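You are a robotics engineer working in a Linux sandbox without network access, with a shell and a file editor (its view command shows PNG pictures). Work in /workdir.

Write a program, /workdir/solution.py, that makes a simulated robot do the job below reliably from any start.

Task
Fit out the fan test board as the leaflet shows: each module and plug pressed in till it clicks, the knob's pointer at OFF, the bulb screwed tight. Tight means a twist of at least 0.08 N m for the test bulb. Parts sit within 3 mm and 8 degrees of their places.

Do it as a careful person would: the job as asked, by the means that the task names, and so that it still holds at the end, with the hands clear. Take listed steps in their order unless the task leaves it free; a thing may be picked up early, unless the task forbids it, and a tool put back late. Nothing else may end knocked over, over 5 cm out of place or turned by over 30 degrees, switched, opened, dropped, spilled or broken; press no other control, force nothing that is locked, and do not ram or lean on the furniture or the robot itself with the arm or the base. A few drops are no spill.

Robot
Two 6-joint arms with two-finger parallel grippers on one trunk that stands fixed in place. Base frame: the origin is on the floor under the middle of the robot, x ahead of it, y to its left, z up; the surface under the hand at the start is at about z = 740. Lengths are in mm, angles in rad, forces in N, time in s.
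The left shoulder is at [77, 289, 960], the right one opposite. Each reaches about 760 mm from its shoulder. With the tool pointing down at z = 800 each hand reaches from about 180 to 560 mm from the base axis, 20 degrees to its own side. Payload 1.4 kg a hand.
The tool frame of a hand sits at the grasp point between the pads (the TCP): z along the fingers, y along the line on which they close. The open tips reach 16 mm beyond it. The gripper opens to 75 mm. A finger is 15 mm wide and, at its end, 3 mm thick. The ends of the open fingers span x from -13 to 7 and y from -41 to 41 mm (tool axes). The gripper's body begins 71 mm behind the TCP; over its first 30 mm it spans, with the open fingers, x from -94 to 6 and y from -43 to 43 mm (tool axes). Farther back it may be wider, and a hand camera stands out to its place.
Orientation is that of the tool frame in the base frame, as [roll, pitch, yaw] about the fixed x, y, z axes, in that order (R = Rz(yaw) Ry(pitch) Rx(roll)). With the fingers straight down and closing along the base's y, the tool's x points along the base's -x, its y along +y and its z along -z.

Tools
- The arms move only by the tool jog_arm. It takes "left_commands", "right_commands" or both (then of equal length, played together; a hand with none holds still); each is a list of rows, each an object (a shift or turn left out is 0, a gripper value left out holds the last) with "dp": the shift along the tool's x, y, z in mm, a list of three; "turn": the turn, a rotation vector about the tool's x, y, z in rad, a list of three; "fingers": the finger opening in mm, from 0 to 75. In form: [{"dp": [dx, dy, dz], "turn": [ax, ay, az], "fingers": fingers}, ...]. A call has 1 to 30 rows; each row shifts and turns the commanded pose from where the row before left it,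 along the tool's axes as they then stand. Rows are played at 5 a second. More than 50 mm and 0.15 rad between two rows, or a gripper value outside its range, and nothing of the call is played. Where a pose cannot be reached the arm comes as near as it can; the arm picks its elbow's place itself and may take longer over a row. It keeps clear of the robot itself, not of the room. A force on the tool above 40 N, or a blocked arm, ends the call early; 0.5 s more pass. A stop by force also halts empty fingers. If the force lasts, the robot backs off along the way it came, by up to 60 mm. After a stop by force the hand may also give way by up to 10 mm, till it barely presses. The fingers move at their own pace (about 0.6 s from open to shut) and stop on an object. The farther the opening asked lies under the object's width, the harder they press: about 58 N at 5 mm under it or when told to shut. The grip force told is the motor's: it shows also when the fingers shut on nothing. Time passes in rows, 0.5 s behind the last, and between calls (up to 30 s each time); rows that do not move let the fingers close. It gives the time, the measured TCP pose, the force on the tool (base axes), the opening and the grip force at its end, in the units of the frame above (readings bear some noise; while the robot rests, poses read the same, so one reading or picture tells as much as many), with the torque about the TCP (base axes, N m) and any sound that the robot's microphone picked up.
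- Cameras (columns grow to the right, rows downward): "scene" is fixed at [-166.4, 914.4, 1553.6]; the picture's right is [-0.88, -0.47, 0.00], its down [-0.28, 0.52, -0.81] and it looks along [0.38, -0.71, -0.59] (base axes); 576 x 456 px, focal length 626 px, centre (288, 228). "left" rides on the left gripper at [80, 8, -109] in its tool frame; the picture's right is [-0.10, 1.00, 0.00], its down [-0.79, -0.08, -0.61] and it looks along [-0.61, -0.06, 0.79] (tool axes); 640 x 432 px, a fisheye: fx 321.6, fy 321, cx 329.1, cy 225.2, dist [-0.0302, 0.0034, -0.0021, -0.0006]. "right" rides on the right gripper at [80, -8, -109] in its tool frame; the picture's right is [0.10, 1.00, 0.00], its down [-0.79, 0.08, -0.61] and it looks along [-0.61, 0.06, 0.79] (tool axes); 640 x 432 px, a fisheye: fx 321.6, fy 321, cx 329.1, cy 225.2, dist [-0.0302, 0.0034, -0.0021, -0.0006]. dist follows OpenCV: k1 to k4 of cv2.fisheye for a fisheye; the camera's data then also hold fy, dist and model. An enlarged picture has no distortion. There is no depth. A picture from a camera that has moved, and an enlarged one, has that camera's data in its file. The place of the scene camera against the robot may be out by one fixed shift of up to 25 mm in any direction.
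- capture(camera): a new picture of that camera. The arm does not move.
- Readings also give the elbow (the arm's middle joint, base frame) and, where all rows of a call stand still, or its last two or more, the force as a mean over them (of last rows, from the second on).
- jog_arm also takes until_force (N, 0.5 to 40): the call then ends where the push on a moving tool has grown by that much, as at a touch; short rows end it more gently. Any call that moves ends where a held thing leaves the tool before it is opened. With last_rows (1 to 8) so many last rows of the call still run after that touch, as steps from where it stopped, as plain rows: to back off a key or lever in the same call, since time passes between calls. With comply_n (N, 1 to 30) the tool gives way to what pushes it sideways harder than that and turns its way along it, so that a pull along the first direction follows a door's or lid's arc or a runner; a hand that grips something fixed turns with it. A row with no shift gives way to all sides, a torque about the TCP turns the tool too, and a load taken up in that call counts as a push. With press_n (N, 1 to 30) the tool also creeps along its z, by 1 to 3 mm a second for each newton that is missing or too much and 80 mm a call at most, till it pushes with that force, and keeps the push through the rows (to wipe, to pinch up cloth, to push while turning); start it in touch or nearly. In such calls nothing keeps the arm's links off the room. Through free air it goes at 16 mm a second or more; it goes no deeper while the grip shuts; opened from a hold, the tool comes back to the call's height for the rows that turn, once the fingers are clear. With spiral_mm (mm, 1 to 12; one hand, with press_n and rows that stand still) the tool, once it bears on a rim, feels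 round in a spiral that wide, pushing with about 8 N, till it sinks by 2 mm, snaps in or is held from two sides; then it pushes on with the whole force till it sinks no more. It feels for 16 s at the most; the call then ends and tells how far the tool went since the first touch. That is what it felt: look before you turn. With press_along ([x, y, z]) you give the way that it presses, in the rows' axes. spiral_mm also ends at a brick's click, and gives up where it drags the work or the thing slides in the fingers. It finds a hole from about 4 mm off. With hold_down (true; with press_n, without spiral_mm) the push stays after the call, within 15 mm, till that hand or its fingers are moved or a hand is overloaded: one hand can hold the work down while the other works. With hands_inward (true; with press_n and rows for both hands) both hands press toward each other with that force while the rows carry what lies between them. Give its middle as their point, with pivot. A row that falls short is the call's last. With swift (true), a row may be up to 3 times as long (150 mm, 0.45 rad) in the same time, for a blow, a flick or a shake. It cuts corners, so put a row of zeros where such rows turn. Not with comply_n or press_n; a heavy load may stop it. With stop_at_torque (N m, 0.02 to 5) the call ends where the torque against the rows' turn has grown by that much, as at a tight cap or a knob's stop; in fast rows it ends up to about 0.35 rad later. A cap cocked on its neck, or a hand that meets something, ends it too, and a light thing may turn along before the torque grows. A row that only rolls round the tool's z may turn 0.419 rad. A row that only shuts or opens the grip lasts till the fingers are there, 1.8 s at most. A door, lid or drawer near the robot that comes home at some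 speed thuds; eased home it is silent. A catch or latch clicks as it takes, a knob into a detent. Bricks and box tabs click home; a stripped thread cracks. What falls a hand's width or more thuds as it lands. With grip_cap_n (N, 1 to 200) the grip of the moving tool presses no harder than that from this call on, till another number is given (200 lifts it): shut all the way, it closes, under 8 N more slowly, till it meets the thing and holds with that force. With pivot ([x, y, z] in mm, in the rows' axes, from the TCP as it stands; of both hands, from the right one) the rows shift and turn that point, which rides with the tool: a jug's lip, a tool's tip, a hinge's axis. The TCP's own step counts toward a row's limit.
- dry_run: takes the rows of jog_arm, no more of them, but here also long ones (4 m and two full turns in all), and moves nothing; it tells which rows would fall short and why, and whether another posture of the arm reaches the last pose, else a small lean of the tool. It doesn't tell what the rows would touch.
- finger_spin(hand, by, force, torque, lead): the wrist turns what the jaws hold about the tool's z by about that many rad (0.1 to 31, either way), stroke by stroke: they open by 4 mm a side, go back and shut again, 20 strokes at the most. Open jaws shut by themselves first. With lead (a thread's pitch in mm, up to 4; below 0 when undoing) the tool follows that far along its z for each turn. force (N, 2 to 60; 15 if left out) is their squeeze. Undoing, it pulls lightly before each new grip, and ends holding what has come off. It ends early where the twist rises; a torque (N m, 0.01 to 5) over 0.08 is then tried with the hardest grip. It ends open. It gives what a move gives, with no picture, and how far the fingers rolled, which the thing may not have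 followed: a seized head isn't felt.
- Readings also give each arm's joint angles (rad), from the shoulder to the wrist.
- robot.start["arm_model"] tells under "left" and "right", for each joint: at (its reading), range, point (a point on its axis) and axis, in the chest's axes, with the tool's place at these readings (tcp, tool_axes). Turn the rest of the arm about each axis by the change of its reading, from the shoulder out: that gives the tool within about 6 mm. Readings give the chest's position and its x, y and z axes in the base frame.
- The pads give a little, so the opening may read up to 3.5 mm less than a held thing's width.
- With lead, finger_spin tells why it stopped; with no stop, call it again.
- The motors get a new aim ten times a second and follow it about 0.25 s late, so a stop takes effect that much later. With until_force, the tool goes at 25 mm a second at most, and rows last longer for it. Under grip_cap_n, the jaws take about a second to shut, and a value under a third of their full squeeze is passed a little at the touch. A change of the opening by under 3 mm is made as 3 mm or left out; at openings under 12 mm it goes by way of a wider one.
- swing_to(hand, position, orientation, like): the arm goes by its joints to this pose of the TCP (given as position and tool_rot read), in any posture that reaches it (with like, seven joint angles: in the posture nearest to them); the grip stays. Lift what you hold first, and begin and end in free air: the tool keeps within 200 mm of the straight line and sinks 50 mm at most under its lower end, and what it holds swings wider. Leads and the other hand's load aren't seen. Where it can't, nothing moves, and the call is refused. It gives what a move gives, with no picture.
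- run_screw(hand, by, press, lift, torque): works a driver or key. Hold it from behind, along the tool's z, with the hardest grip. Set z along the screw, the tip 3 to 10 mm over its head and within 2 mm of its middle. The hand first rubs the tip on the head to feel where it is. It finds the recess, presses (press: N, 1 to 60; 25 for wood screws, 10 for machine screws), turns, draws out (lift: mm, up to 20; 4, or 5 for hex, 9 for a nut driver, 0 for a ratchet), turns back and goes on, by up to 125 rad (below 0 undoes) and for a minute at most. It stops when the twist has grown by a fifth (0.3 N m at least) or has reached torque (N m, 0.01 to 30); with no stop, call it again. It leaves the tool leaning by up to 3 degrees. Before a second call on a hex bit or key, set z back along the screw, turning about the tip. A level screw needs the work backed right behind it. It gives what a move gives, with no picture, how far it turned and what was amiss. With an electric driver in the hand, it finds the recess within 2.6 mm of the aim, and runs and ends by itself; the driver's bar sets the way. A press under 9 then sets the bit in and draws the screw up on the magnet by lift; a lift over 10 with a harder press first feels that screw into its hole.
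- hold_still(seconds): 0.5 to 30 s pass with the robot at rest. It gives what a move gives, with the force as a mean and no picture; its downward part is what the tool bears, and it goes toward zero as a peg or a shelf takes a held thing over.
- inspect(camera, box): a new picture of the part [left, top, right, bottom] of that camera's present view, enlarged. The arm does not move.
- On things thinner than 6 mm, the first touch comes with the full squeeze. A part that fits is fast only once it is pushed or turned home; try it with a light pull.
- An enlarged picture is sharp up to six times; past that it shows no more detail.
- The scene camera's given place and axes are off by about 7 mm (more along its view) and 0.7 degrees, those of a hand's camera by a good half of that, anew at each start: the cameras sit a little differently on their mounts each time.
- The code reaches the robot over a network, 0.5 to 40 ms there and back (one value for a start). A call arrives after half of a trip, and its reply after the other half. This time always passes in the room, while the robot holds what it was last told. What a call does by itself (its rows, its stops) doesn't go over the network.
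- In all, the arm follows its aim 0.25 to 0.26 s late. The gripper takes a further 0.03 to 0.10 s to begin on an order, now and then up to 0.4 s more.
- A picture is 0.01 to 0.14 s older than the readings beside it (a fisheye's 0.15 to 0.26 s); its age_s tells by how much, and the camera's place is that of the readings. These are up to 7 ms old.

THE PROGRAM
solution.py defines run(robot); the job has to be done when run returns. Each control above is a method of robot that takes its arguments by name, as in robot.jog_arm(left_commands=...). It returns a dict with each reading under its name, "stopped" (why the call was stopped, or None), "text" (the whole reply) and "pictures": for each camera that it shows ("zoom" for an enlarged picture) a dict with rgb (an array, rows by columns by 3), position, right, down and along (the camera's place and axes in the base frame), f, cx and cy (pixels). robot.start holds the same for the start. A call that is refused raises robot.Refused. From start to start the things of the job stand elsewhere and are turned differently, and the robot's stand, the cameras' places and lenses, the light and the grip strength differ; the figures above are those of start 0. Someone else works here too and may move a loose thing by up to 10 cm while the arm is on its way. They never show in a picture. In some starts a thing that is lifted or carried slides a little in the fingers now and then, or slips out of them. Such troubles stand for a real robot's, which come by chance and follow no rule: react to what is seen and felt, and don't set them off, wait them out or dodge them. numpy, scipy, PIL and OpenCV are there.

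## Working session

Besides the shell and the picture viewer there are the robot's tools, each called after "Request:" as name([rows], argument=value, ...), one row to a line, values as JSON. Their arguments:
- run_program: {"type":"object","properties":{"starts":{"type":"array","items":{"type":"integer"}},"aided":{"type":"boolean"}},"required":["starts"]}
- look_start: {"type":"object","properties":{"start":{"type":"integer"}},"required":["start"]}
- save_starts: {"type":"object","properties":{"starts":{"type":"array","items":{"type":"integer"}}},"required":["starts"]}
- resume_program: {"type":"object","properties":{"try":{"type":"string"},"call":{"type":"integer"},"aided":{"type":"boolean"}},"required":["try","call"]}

Start 0 reads:
time_s: 0.0
left_position: [318.1, 99.7, 969.3]
left_tool_rot: [-3.128, 0.009, 3.126]
left_wrist_force: [-0.7, -0.5, 0.3]
left_torque: [-0.02, 0.0, -0.01]
left_grip_width: 74.9
left_finger_force: 0.0
left_joint angles: [0.583, 0.337, 0.0, 1.471, 1.318, 1.564, 0.567]
left_elbow: [149.1, 241.1, 1208.8]
right_position: [306.5, -129.4, 991.2]
right_tool_rot: [3.121, 0.005, -3.126]
right_wrist_force: [0.0, -0.1, 0.5]
right_torque: [0.03, -0.01, -0.04]
right_grip_width: 74.9
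right_finger_force: 0.1
right_joint angles: [0.525, 0.237, 0.0, 1.515, 1.375, 1.555, 0.51]
right_elbow: [131.1, -259.0, 1217.0]
chest position: [-0.1, -0.0, 960.1]
chest axes: [[1.0, 0.0, 0.0], [0.0, 1.0, 0.0], [0.0, 0.0, 1.0]]
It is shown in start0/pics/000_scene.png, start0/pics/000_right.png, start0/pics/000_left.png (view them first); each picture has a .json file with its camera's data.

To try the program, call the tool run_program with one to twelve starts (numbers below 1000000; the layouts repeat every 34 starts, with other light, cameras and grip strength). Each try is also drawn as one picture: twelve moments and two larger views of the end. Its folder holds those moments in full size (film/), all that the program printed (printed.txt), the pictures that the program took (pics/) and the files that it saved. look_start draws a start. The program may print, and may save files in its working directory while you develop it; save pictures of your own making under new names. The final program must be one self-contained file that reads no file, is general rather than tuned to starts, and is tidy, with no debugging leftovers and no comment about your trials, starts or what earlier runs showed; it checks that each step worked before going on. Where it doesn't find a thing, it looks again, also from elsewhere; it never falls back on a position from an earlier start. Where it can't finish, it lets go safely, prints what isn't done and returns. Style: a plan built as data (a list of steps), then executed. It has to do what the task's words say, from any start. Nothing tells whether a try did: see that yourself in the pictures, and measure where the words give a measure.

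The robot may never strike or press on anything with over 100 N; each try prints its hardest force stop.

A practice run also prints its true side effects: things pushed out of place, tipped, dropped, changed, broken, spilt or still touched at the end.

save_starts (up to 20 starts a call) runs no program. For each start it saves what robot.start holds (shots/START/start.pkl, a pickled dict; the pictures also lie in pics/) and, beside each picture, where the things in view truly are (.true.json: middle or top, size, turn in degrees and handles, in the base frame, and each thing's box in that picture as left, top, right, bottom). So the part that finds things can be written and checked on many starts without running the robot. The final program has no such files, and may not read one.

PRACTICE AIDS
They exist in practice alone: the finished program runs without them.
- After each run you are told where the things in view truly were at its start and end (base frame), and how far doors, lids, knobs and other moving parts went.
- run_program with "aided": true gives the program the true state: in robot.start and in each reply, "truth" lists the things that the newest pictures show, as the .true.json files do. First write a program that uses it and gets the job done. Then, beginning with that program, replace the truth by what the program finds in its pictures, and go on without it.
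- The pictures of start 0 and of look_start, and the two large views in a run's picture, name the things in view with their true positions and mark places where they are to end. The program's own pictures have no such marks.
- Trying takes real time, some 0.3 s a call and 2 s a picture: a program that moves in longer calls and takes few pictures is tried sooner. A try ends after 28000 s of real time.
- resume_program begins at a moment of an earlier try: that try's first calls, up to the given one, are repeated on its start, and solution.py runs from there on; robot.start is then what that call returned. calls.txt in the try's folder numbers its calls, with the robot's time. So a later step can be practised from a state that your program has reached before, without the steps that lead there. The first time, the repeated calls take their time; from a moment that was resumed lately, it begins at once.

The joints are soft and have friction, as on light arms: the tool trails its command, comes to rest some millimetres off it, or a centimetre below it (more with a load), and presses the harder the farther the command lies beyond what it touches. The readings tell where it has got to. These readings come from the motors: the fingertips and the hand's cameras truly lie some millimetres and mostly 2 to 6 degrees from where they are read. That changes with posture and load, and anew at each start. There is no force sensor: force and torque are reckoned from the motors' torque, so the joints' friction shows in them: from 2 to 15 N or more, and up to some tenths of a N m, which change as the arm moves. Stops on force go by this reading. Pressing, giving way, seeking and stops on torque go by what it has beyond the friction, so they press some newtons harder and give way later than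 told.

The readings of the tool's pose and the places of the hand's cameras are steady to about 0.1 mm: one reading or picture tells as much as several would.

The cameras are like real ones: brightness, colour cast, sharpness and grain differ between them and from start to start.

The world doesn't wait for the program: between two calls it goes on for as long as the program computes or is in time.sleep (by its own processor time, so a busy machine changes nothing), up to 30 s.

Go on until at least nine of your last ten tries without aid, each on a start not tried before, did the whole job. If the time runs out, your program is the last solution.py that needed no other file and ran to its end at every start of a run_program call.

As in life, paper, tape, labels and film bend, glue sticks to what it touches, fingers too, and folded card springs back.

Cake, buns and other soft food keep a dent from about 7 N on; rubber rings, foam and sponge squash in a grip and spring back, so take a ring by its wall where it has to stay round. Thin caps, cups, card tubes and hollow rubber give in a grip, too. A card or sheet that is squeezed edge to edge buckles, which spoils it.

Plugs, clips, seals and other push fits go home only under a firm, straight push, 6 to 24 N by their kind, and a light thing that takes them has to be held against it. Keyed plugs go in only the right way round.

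```bash
cd /workdir; ls -laR . | head -50; cat start0/pics/*.json; nproc; free -g; python3 -c "import cv2, numpy, scipy; print(cv2.__version__, numpy.__version__, scipy.__version__)"
```

```text
.:
total 16
drwxr-xr-x  4 agent agent 4096 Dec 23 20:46 .
drwxr-xr-x 22 root  root  4096 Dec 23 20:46 ..
drwxr-xr-x  2 agent agent 4096 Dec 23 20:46 pics
drwxr-xr-x  3 agent agent 4096 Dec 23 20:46 start0

./pics:
total 8
drwxr-xr-x 2 agent agent 4096 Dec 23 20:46 .
drwxr-xr-x 4 agent agent 4096 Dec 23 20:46 ..

./start0:
total 12
drwxr-xr-x 3 agent agent 4096 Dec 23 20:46 .
drwxr-xr-x 4 agent agent 4096 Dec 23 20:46 ..
drwxr-xr-x 2 agent agent 4096 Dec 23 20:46 pics

./start0/pics:
total 1296
drwxr-xr-x 2 agent agent   4096 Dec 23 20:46 .
drwxr-xr-x 3 agent agent   4096 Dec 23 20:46 ..
-rw-r--r-- 1 agent agent    274 Jan  1  1970 000_left.json
-rw-r--r-- 1 agent agent 422910 Jan  1  1970 000_left.png
-rw-r--r-- 1 agent agent    272 Jan  1  1970 000_right.json
-rw-r--r-- 1 agent agent 427712 Jan  1  1970 000_right.png
-rw-r--r-- 1 agent agent    197 Jan  1  1970 000_scene.json
-rw-r--r-- 1 agent agent 448313 Jan  1  1970 000_scene.png
{"position": [237.2, 111.1, 1077.2], "right": [0.1125, 0.9936, -0.0143], "down": [0.7806, -0.0796, 0.6199], "along": [0.6148, -0.081, -0.7845], "f": 321.6, "cx": 329.1, "cy": 225.2, "fy": 321.0, "dist": [-0.0302, 0.0034, -0.0021, -0.0006], "model": "fisheye", "age_s": 0.19}{"position": [226.8, -140.2, 1100.0], "right": [-0.114, 0.9933, 0.0203], "down": [0.7825, 0.0771, 0.6178], "along": [0.6121, 0.0863, -0.7861], "f": 321.6, "cx": 329.1, "cy": 225.2, "fy": 321.0, "dist": [-0.0302, 0.0034, -0.0021, -0.0006], "model": "fisheye", "age_s": 0.2}{"position": [-166.4, 914.4, 1553.6], "right": [-0.8846, -0.4664, 0.0], "down": [-0.2766, 0.5245, -0.8052], "along":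 [0.3756, -0.7123, -0.593], "f": 626.4, "cx": 288.0, "cy": 228.0, "age_s": 0.111}2
               total        used        free      shared  buff/cache   available
Mem:               3           0           3           0           0           3
Swap:              0           0           0
4.12.0 2.3.5 1.16.1
```

View /workdir/start0/pics/000_scene.png

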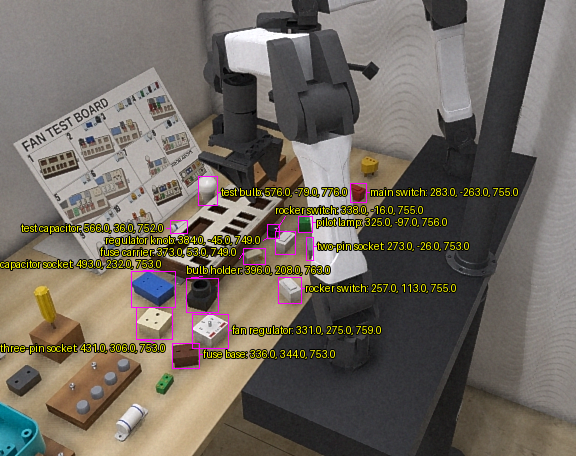

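View /workdir/start0/pics/000_right.png

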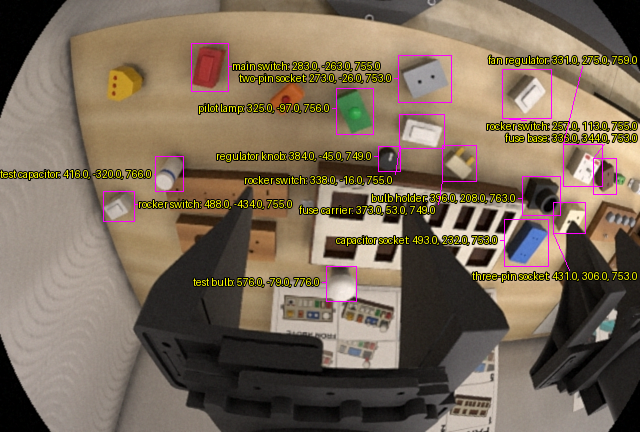

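View /workdir/start0/pics/000_left.png

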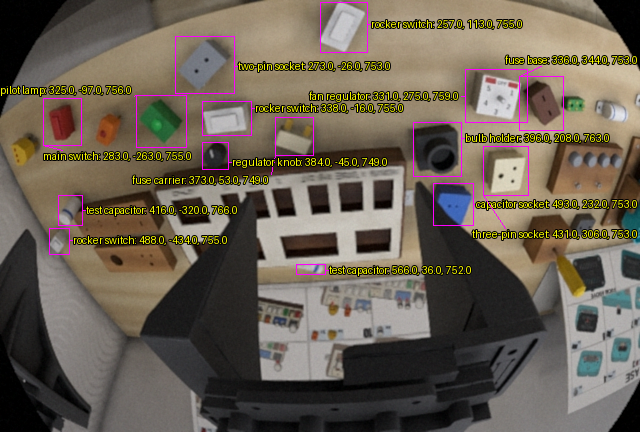

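Request:
save_starts(starts=[0,1,2,3,4,5,6,7,8,9,10,11,12,13,14,15,16,17,18,19])

```text
shots/0: start.pkl, pics/000_scene.true.json, pics/000_right.true.json, pics/000_left.true.json
shots/1: start.pkl, pics/000_scene.true.json, pics/000_right.true.json, pics/000_left.true.json
shots/2: start.pkl, pics/000_scene.true.json, pics/000_right.true.json, pics/000_left.true.json
shots/3: start.pkl, pics/000_scene.true.json, pics/000_right.true.json, pics/000_left.true.json
shots/4: start.pkl, pics/000_scene.true.json, pics/000_right.true.json, pics/000_left.true.json
shots/5: start.pkl, pics/000_scene.true.json, pics/000_right.true.json, pics/000_left.true.json
shots/6: start.pkl, pics/000_scene.true.json, pics/000_right.true.json, pics/000_left.true.json
shots/7: start.pkl, pics/000_scene.true.json, pics/000_right.true.json, pics/000_left.true.json
shots/8: start.pkl, pics/000_scene.true.json, pics/000_right.true.json, pics/000_left.true.json
shots/9: start.pkl, pics/000_scene.true.json, pics/000_right.true.json, pics/000_left.true.json
shots/10: start.pkl, pics/000_scene.true.json, pics/000_right.true.json, pics/000_left.true.json
shots/11: start.pkl, pics/000_scene.true.json, pics/000_right.true.json, pics/000_left.true.json
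shots/12: start.pkl, pics/000_scene.true.json, pics/000_right.true.json, pics/000_left.true.json
shots/13: start.pkl, pics/000_scene.true.json, pics/000_right.true.json, pics/000_left.true.json
shots/14: start.pkl, pics/000_scene.true.json, pics/000_right.true.json, pics/000_left.true.json
shots/15: start.pkl, pics/000_scene.true.json, pics/000_right.true.json, pics/000_left.true.json
shots/16: start.pkl, pics/000_scene.true.json, pics/000_right.true.json, pics/000_left.true.json
shots/17: start.pkl, pics/000_scene.true.json, pics/000_right.true.json, pics/000_left.true.json
shots/18: start.pkl, pics/000_scene.true.json, pics/000_right.true.json, pics/000_left.true.json
shots/19: start.pkl, pics/000_scene.true.json, pics/000_right.true.json, pics/000_left.true.json
```

```bash
cd /workdir; cat > solution.py <<'EOF'
import numpy as np, pickle
from PIL import Image
def run(robot):
    s=robot.start
    for k,v in s.items():
        if k!='pictures': print(k, v)
    print([m for m in dir(robot)])
    for i,box in enumerate([[10,60,210,260],[10,110,110,210],[90,60,190,160],[50,170,150,270],[120,120,220,220],[150,160,300,300]]):
        r=robot.inspect(camera='scene',box=box)
        print(r['text'])
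        p=r['pictures']
        print({k:{a:(b if a!='rgb' else b.shape) for a,b in v.items()} for k,v in p.items()})
EOF
```

```text
(no output)
```

Request:
run_program(starts=[0], aided=true)

```text
start 0: the program ran to its end; ended at 0 s after 6 calls; force stops 0; side effects: none; picture: runs/002_start0/film.png
truly, at the start (base frame, mm): bulb holder middle [396.0, 208.0, 763.0], turned 97.0 degrees; capacitor socket middle [493.0, 232.0, 753.0], turned -9.0 degrees; two-pin socket middle [273.0, -26.0, 753.0], turned 34.0 degrees; three-pin socket middle [431.0, 306.0, 753.0], turned -176.0 degrees; main switch middle [283.0, -263.0, 755.0], turned 77.0 degrees; fuse base middle [336.0, 344.0, 753.0], turned 127.0 degrees; pilot lamp middle [325.0, -97.0, 756.0], turned 121.0 degrees; rocker switch middle [257.0, 113.0, 755.0], turned -120.0 degrees; rocker switch middle [338.0, -16.0, 755.0], turned -3.0 degrees; rocker switch middle [488.0, -434.0, 755.0], turned -154.0 degrees; fan regulator middle [331.0, 275.0, 759.0], turned 83.0 degrees; test bulb middle [576.0, -79.0, 776.0], turned 157.0 degrees; fuse carrier middle [373.0, 53.0, 749.0], turned 16.0 degrees; regulator knob middle [384.0, -45.0, 749.0], turned 88.0 degrees; test capacitor middle [566.0, 36.0, 752.0], turned -28.0 degrees; test capacitor middle [416.0, -320.0, 766.0], turned 1.0 degrees
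truly, at the end (base frame, mm): bulb holder middle [396.0, 208.0, 763.0], turned 97.0 degrees; capacitor socket middle [493.0, 232.0, 753.0], turned -9.0 degrees; two-pin socket middle [273.0, -26.0, 753.0], turned 34.0 degrees; three-pin socket middle [431.0, 306.0, 753.0], turned -176.0 degrees; main switch middle [283.0, -263.0, 755.0], turned 77.0 degrees; fuse base middle [336.0, 344.0, 753.0], turned 127.0 degrees; pilot lamp middle [325.0, -97.0, 756.0], turned 121.0 degrees; rocker switch middle [257.0, 113.0, 755.0], turned -120.0 degrees; rocker switch middle [338.0, -16.0, 755.0], turned -3.0 degrees; rocker switch middle [488.0, -434.0, 755.0], turned -154.0 degrees; fan regulator middle [331.0, 275.0, 759.0], turned 83.0 degrees; test bulb middle [576.0, -79.0, 776.0], turned 157.0 degrees; fuse carrier middle [373.0, 53.0, 749.0], turned 16.0 degrees; regulator knob middle [384.0, -45.0, 749.0], turned 88.0 degrees; test capacitor middle [566.0, 36.0, 752.0], turned -28.0 degrees; test capacitor middle [416.0, -320.0, 766.0], turned 1.0 degrees
lse, False, False, False, False], 'tcp': [306.5, -129.2, 31.2], 'tool_axes': [[-0.9999, -0.0152, -0.0052], [-0.0153, 0.9996, 0.0218], [0.0049, 0.0219, -0.9998]]}}
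['Refused', '__class__', '__delattr__', '__dict__', '__dir__', '__doc__', '__eq__', '__firstlineno__', '__format__', '__ge__', '__getattr__', '__getattribute__', '__getstate__', '__gt__', '__hash__', '__init__', '__init_subclass__', '__le__', '__lt__', '__module__', '__ne__', '__new__', '__reduce__', '__reduce_ex__', '__repr__', '__setattr__', '__sizeof__', '__static_attributes__', '__str__', '__subclasshook__', '__weakref__', '_answer', '_n', 'start']
2.28 times; it has an f, cx and cy of its own
{'zoom': {'position': array([-166.4,  914.4, 1553.6]), 'right': array([-0.8846, -0.4664,  0.    ]), 'down': array([-0.2766,  0.5245, -0.8052]), 'along': array([ 0.3756, -0.7123, -0.593 ]), 'f': 1428.2, 'cx': 656.6, 'cy': 383.0, 'age_s': 0.128, 'rgb': (456, 576, 3)}}
4.56 times; it has an f, cx and cy of its own
{'zoom': {'position': array([-166.4,  914.4, 1553.6]), 'right': array([-0.8846, -0.4664,  0.    ]), 'down': array([-0.2766,  0.5245, -0.8052]), 'along': array([ 0.3756, -0.7123, -0.593 ]), 'f': 2856.5, 'cx': 1313.3, 'cy': 538.1, 'age_s': 0.112, 'rgb': (456, 576, 3)}}
4.56 times; it has an f, cx and cy of its own
{'zoom': {'position': array([-166.4,  914.4, 1553.6]), 'right': array([-0.8846, -0.4664,  0.    ]), 'down': array([-0.2766,  0.5245, -0.8052]), 'along': array([ 0.3756, -0.7123, -0.593 ]), 'f': 2856.5, 'cx': 962.9, 'cy': 766.1, 'age_s': 0.129, 'rgb': (456, 576, 3)}}
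4.56 times; it has an f, cx and cy of its own
{'zoom': {'position': array([-166.4,  914.4, 1553.6]), 'right': array([-0.8846, -0.4664,  0.    ]), 'down': array([-0.2766,  0.5245, -0.8052]), 'along': array([ 0.3756, -0.7123, -0.593 ]), 'f': 2856.5, 'cx': 1145.3, 'cy': 264.5, 'age_s': 0.102, 'rgb': (456, 576, 3)}}
4.56 times; it has an f, cx and cy of its own
{'zoom': {'position': array([-166.4,  914.4, 1553.6]), 'right': array([-0.8846, -0.4664,  0.    ]), 'down': array([-0.2766,  0.5245, -0.8052]), 'along': array([ 0.3756, -0.7123, -0.593 ]), 'f': 2856.5, 'cx': 826.1, 'cy': 492.5, 'age_s': 0.119, 'rgb': (456, 576, 3)}}
3.26 times; it has an f, cx and cy of its own
{'zoom': {'position': array([-166.4,  914.4, 1553.6]), 'right': array([-0.8846, -0.4664,  0.    ]), 'down': array([-0.2766,  0.5245, -0.8052]), 'along': array([ 0.3756, -0.7123, -0.593 ]), 'f': 2040.4, 'cx': 493.2, 'cy': 221.5, 'age_s': 0.103, 'rgb': (456, 576, 3)}}
```

```bash
cd /workdir; ls -R runs | head -50; cat runs/002_start0/printed.txt | head -c 7000; cat runs/002_start0/calls.txt; cat shots/0/pics/000_scene.true.json
```

```text
runs:
002_start0

runs/002_start0:
calls.txt
film
film.png
pics
printed.txt
solution.py

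runs/002_start0/film:
00_0s.png
01_0s.png
02_0s.png
03_0s.png
04_0s.png
05_0s.png
06_0s.png
07_0s.png
08_0s.png
09_0s.png
10_0s.png
11_0s.png

runs/002_start0/pics:
000_left.json
000_left.png
000_right.json
000_right.png
000_scene.json
000_scene.png
001_zoom.json
001_zoom.png
002_zoom.json
002_zoom.png
003_zoom.json
003_zoom.png
004_zoom.json
004_zoom.png
005_zoom.json
005_zoom.png
006_zoom.json
006_zoom.png
stopped None
text time_s: 0.0
left_position: [318.1, 99.7, 969.3]
left_tool_rot: [-3.128, 0.009, 3.126]
left_wrist_force: [-0.7, -0.5, 0.3]
left_torque: [-0.02, 0.0, -0.01]
left_grip_width: 74.9
left_finger_force: 0.0
left_joint angles: [0.583, 0.337, 0.0, 1.471, 1.318, 1.564, 0.567]
left_elbow: [149.1, 241.1, 1208.8]
right_position: [306.5, -129.4, 991.2]
right_tool_rot: [3.121, 0.005, -3.126]
right_wrist_force: [0.0, -0.1, 0.5]
right_torque: [0.03, -0.01, -0.04]
right_grip_width: 74.9
right_finger_force: 0.1
right_joint angles: [0.525, 0.237, 0.0, 1.515, 1.375, 1.555, 0.51]
right_elbow: [131.1, -259.0, 1217.0]
chest position: [-0.1, -0.0, 960.1]
chest axes: [[1.0, 0.0, 0.0], [0.0, 1.0, 0.0], [0.0, 0.0, 1.0]]
time_s 0.0
left_position [318.1, 99.7, 969.3]
left_tool_rot [-3.128, 0.009, 3.126]
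left_wrist_force [-0.7, -0.5, 0.3]
left_torque [-0.02, 0.0, -0.01]
left_grip_width 74.9
left_finger_force 0.0
left_joint angles [0.583, 0.337, 0.0, 1.471, 1.318, 1.564, 0.567]
left_elbow [149.1, 241.1, 1208.8]
right_position [306.5, -129.4, 991.2]
right_tool_rot [3.121, 0.005, -3.126]
right_wrist_force [0.0, -0.1, 0.5]
right_torque [0.03, -0.01, -0.04]
right_grip_width 74.9
right_finger_force 0.1
right_joint angles [0.525, 0.237, 0.0, 1.515, 1.375, 1.555, 0.51]
right_elbow [131.1, -259.0, 1217.0]
chest position [-0.1, -0.0, 960.1]
chest axes [[1.0, 0.0, 0.0], [0.0, 1.0, 0.0], [0.0, 0.0, 1.0]]
truth [{'name': 'bulb holder', 'centre': [396.0, 208.0, 763.0], 'size': [48.0, 44.0, 46.0], 'yaw': 97.0, 'tilt': 0, 'foot_top_z': [740.0, 786.0]}, {'name': 'capacitor socket', 'centre': [493.0, 232.0, 753.0], 'size': [74.0, 44.0, 27.0], 'yaw': -9.0, 'tilt': 0, 'foot_top_z': [740.0, 767.0]}, {'name': 'two-pin socket', 'centre': [273.0, -26.0, 753.0], 'size': [32.0, 44.0, 27.0], 'yaw': 34.0, 'tilt': 0, 'foot_top_z': [740.0, 767.0]}, {'name': 'three-pin socket', 'centre': [431.0, 306.0, 753.0], 'size': [48.0, 44.0, 27.0], 'yaw': -176.0, 'tilt': 0, 'foot_top_z': [740.0, 767.0]}, {'name': 'main switch', 'centre': [283.0, -263.0, 755.0], 'size': [26.0, 44.0, 31.0], 'yaw': 77.0, 'tilt': 0, 'foot_top_z': [740.0, 771.0]}, {'name': 'fuse base', 'centre': [336.0, 344.0, 753.0], 'size': [30.0, 44.0, 27.0], 'yaw': 127.0, 'tilt': 0, 'foot_top_z': [740.0, 767.0]}, {'name': 'pilot lamp', 'centre': [325.0, -97.0, 756.0], 'size': [26.0, 44.0, 32.0], 'yaw': 121.0, 'tilt': 0, 'foot_top_z': [740.0, 771.0]}, {'name': 'rocker switch', 'centre': [257.0, 113.0, 755.0], 'size': [26.0, 44.0, 31.0], 'yaw': -120.0, 'tilt': 0, 'foot_top_z': [740.0, 771.0]}, {'name': 'rocker switch', 'centre': [338.0, -16.0, 755.0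], 'size': [26.0, 44.0, 31.0], 'yaw': -3.0, 'tilt': 0, 'foot_top_z': [740.0, 771.0]}, {'name': 'rocker switch', 'centre': [488.0, -434.0, 755.0], 'size': [26.0, 44.0, 31.0], 'yaw': -154.0, 'tilt': 0, 'foot_top_z': [740.0, 771.0]}, {'name': 'fan regulator', 'centre': [331.0, 275.0, 759.0], 'size': [48.0, 44.0, 38.0], 'yaw': 83.0, 'tilt': 0, 'foot_top_z': [740.0, 778.0]}, {'name': 'test bulb', 'centre': [576.0, -79.0, 776.0], 'size': [45.0, 45.0, 72.0], 'yaw': 157.0, 'tilt': 0, 'foot_top_z': [740.0, 812.0]}, {'name': 'fuse carrier', 'centre': [373.0, 53.0, 749.0], 'size': [18.0, 38.0, 33.0], 'yaw': 16.0, 'tilt': 90, 'foot_top_z': [740.0, 758.0]}, {'name': 'regulator knob', 'centre': [384.0, -45.0, 749.0], 'size': [24.0, 24.0, 19.0], 'yaw': 88.0, 'tilt': 0, 'foot_top_z': [740.0, 759.0]}, {'name': 'test capacitor', 'centre': [566.0, 36.0, 752.0], 'size': [24.0, 24.0, 53.0], 'yaw': -28.0, 'tilt': 90, 'foot_top_z': [737.0, 767.0]}, {'name': 'test capacitor', 'centre': [416.0, -320.0, 766.0], 'size': [24.0, 24.0, 53.0], 'yaw': 1.0, 'tilt': 6, 'foot_top_z': [739.0, 794.0]}]
arm_model {'left': {'at': [0.58346, 0.33685, 0.0, 1.47184, 1.31807, 1.56312, 0.56688], 'range': [[-2.58309, 3.01942], [-1.53589, 2.05949], [0.0, 0.0], [0.03491, 3.05433], [-1.53589, 1.53589], [0.03491, 3.10669], [-2.05949, 2.05949]], 'point': [[60.0, 300.0, -40.9], [76.7, 289.0, 0.0], [76.7, 289.0, 0.0], [149.5, 240.9, 249.2], [360.0, 101.9, 249.7], [393.9, 79.6, 176.3], [361.2, 100.8, 140.4]], 'axis': [[0.0, 0.0, -1.0], [0.5509, 0.8345, 0.0], [0.0, 0.0, 0.0], [0.5509, 0.8345, 0.0], [0.5509, 0.8345, 0.0], [0.8345, -0.5509, 0.0147], [-0.0081, 0.0144, 0.9999]], 'slides': [False, False, False, False, False, False, False], 'tcp': [318.3, 99.7, 9.1], 'tool_axes': [[-0.9998, 0.0165, -0.0083], [0.0167, 0.9998, -0.0143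], [0.0081, -0.0144, -0.9999]]}, 'right': {'at': [0.52517, 0.23684, 0.0, 1.5146, 1.37514, 1.55439, 0.50999], 'range': [[-2.58309, 3.01942], [-1.53589, 2.05949], [0.0, 0.0], [0.03491, 3.05433], [-1.53589, 1.53589], [0.03491, 3.10669], [-2.05949, 2.05949]], 'point': [[60.0, -300.0, -40.9], [77.3, -290.0, 0.0], [77.3, -290.0, 0.0], [130.9, -258.9, 256.6], [348.7, -132.7, 271.7], [383.9, -112.4, 198.3], [349.9, -131.4, 162.4]], 'axis': [[0.0, 0.0, 1.0], [-0.5013, 0.8653, 0.0], [0.0, 0.0, 0.0], [-0.5013, 0.8653, 0.0], [-0.5013, 0.8653, 0.0], [-0.8652, -0.5012, -0.0152], [0.0049, 0.0219, -0.9998]], 'slides': [False, False, False, False, False, False, False], 'tcp': [306.5, -129.2, 31.2], 'tool_axes': [[-0.9999, -0.0152, -0.0052], [-0.0153, 0.9996, 0.0218], [0.0049, 0.0219, -0.9998]]}}
['Refused', '__class__', '__delattr__', '__dict__', '__dir__', '__doc__', '__eq__', '__firstlineno__', '__format__', '__ge__', '__getattr__', '__getattribute__', '__getstate__', '__gt__', '__hash__', '__init__', '__init_subclass__', '__le__', '__lt__', '__module__', '__ne__', '__new__', '__reduce__', '__reduce_ex__', '__repr__', '__setattr__', '__sizeof__', '__static_attributes__', '__str__', '__subclasshook__', '__weakref__', '_answer', '_n', 'start']
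2.28 times; it has an f, cx and cy of its own
{'zoom': {'position': array([-166.4,  914.4, 1553.6]), 'right': array([-0.8846, -0.4664,  0.    ]), 'down': array([-0.2766,  0.5245, -0.8052]), 'along': array([ 0.3756, -0.7123, -0.593 ]), 'f': 1428.2, 'cx': 656.6, 'cy': 383.0, 'age_s': 0.128, 'rgb': (456, 576, 3)}}
4.56 times; it has an f, cx and cy of its own
{'zoom': {'position': array([-166.4,  914.4, 1553.6]), 'right': array([-0.8846, -0.4664,  0.    ]), 'down': array([-0.2766,  0.5245, -0.8052]), 'along': array([ 0.3756, -0.7123, -0.593 ]), 'f': 2856.5, 'cx': 1313.3, 'cy': 538.1, 'age_s': 0.112, 'rgb': (456, 576, 3)}}
4.56 times; it has an f, cx and cy of its own
{'zoom': {'position': array([-166.4,  914.4, 1553.6]), 'right': array([-0.8846, -0.4664,  0.    ]), 'down': array([-0.2766,  0.5245, -0.8052]), 'along': array([ 0.3756, -0.7123, -0.593 ]), 'f': 2856.5, 'cx': 962.9, 'cy': 766.1, 'age_s': 0.129, 'rgb': (456, 576, 3)}}
4.56 times; it has an f, cx and cy of its own
{'zoom': {'position': array([-166.4,  914.4, 1553.6]), 'right': array([-0.8846, -0.4664,  0.    ]), 'down': array([-0.2766,  0.5245, -0.8052]), 'along': array([ 0.3756, -0.7123, -0.593 ]), 'f': 2856.5, 'cx': 1145.3, 'cy': 264.5, 'age_s': 0.102, 'rgb': (456, 576, 3)}}
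4.56 times; it has an f, cx and cy of its own
{'zoom': {'position': array([-166.4,  914.4, 1 0.1 s inspect
2 0.1 s inspect
3 0.1 s inspect
4 0.2 s inspect
5 0.2 s inspect
6 0.3 s inspect
{"time_s": 0.0, "things": [{"name": "bulb holder", "centre": [396.0, 208.0, 763.0], "size": [48.0, 44.0, 46.0], "yaw": 97.0, "tilt": 0, "foot_top_z": [740.0, 786.0], "box": [186, 278, 218, 312]}, {"name": "capacitor socket", "centre": [493.0, 232.0, 753.0], "size": [74.0, 44.0, 27.0], "yaw": -9.0, "tilt": 0, "foot_top_z": [740.0, 767.0], "box": [131, 271, 175, 307]}, {"name": "two-pin socket", "centre": [273.0, -26.0, 753.0], "size": [32.0, 44.0, 27.0], "yaw": 34.0, "tilt": 0, "foot_top_z": [740.0, 767.0], "box": [306, 237, 313, 260]}, {"name": "three-pin socket", "centre": [431.0, 306.0, 753.0], "size": [48.0, 44.0, 27.0], "yaw": -176.0, "tilt": 0, "foot_top_z": [740.0, 767.0], "box": [136, 307, 172, 339]}, {"name": "main switch", "centre": [283.0, -263.0, 755.0], "size": [26.0, 44.0, 31.0], "yaw": 77.0, "tilt": 0, "foot_top_z": [740.0, 771.0], "box": [350, 183, 366, 202]}, {"name": "fuse base", "centre": [336.0, 344.0, 753.0], "size": [30.0, 44.0, 27.0], "yaw": 127.0, "tilt": 0, "foot_top_z": [740.0, 767.0], "box": [172, 343, 199, 368]}, {"name": "pilot lamp", "centre": [325.0, -97.0, 756.0], "size": [26.0, 44.0, 32.0], "yaw": 121.0, "tilt": 0, "foot_top_z": [740.0, 771.0], "box": [298, 216, 312, 232]}, {"name": "rocker switch", "centre": [257.0, 113.0, 755.0], "size": [26.0, 44.0, 31.0], "yaw": -120.0, "tilt": 0, "foot_top_z": [740.0, 771.0], "box": [278, 277, 301, 303]}, {"name": "rocker switch", "centre": [338.0, -16.0, 755.0], "size": [26.0, 44.0, 31.0], "yaw": -3.0, "tilt": 0, "foot_top_z": [740.0, 771.0], "box": [275, 231, 295, 254]}, {"name": "rocker switch", "centre": [488.0, -434.0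, 755.0], "size": [26.0, 44.0, 31.0], "yaw": -154.0, "tilt": 0, "foot_top_z": [740.0, 771.0]}, {"name": "fan regulator", "centre": [331.0, 275.0, 759.0], "size": [48.0, 44.0, 38.0], "yaw": 83.0, "tilt": 0, "foot_top_z": [740.0, 778.0], "box": [192, 314, 228, 348]}, {"name": "test bulb", "centre": [576.0, -79.0, 776.0], "size": [45.0, 45.0, 72.0], "yaw": 157.0, "tilt": 0, "foot_top_z": [740.0, 812.0], "box": [198, 176, 217, 205]}, {"name": "fuse carrier", "centre": [373.0, 53.0, 749.0], "size": [18.0, 38.0, 33.0], "yaw": 16.0, "tilt": 90, "foot_top_z": [740.0, 758.0], "box": [243, 248, 265, 264]}, {"name": "regulator knob", "centre": [384.0, -45.0, 749.0], "size": [24.0, 24.0, 19.0], "yaw": 88.0, "tilt": 0, "foot_top_z": [740.0, 759.0], "box": [267, 224, 279, 238]}, {"name": "test capacitor", "centre": [566.0, 36.0, 752.0], "size": [24.0, 24.0, 53.0], "yaw": -28.0, "tilt": 90, "foot_top_z": [737.0, 767.0], "box": [170, 220, 187, 233]}, {"name": "test capacitor", "centre": [416.0, -320.0, 766.0], "size": [24.0, 24.0, 53.0], "yaw": 1.0, "tilt": 6, "foot_top_z": [739.0, 794.0]}]}
```

View /workdir/runs/002_start0/film.png

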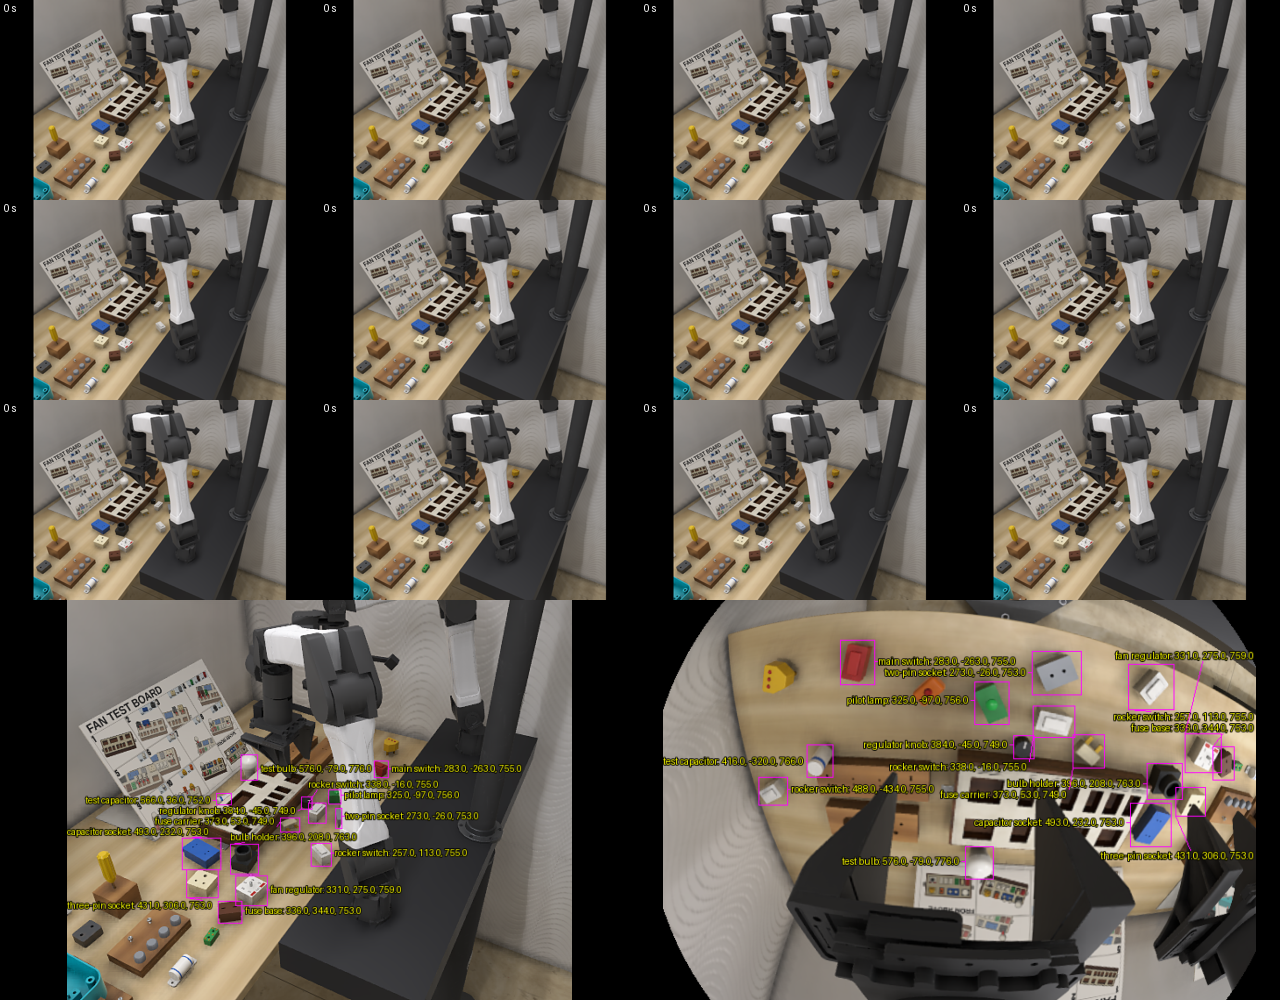

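```bash
cd /workdir; mkdir -p tmp; cat > mont.py <<'EOF'
import sys, cv2, numpy as np
def mont(files, out, cols=3, scale=1.0, label=True):
    ims=[cv2.imread(f) if isinstance(f,str) else f for f in files]
    h=max(i.shape[0] for i in ims); w=max(i.shape[1] for i in ims)
    rows=(len(ims)+cols-1)//cols
    M=np.zeros((rows*h,cols*w,3),np.uint8)
    for k,i in enumerate(ims):
        r,c=divmod(k,cols); M[r*h:r*h+i.shape[0],c*w:c*w+i.shape[1]]=i
        if label and isinstance(files[k],str):
            cv2.putText(M,files[k][-34:],(c*w+3,r*h+14),0,0.45,(0,255,255),1)
    if scale!=1: M=cv2.resize(M,None,fx=scale,fy=scale,interpolation=cv2.INTER_AREA if scale<1 else cv2.INTER_CUBIC)
    cv2.imwrite(out,M)
if __name__=='__main__':
    mont(sys.argv[4:],sys.argv[1],int(sys.argv[2]),float(sys.argv[3]))
EOF
python3 mont.py tmp/m.png 3 1 runs/002_start0/pics/00[1-6]_zoom.png
```

```text
(no output)
```

View /workdir/tmp/m.png

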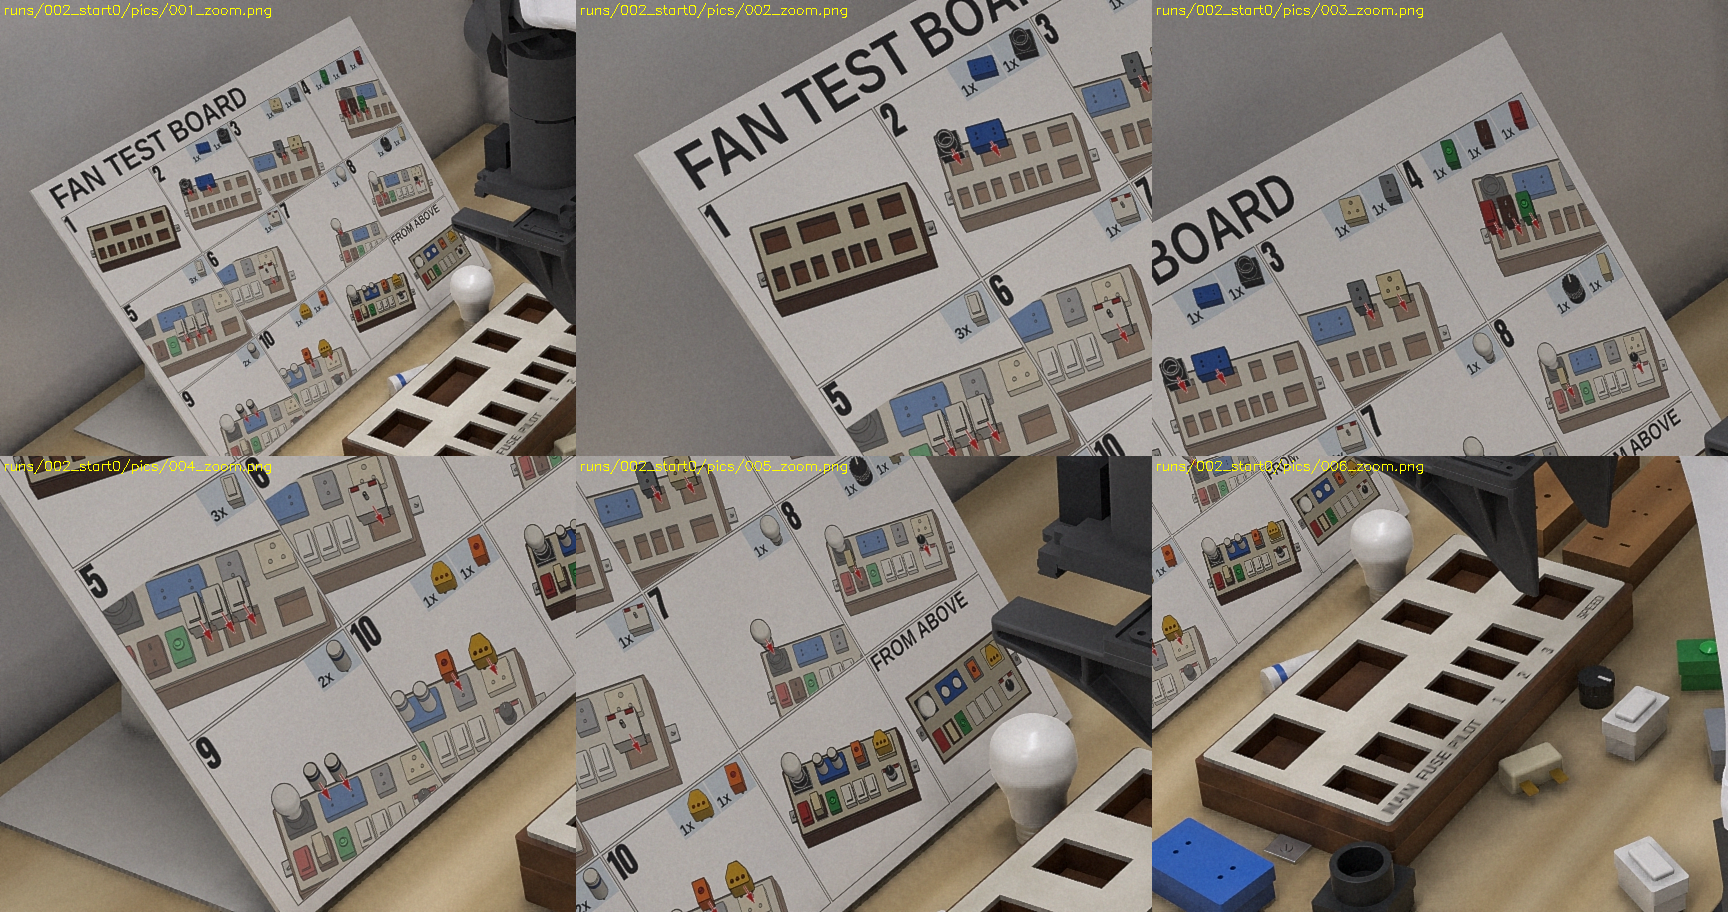

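```bash
cd /workdir; python3 mont.py tmp/m.png 3 1 shots/{1,2,3,4,5,6}/pics/000_scene.png; python3 mont.py tmp/m2.png 3 1 shots/{1,2,3}/pics/000_left.png shots/{1,2,3}/pics/000_right.png  shots/{4,5,6}/pics/000_left.png shots/{4,5,6}/pics/000_right.png
```

```text
(no output)
```

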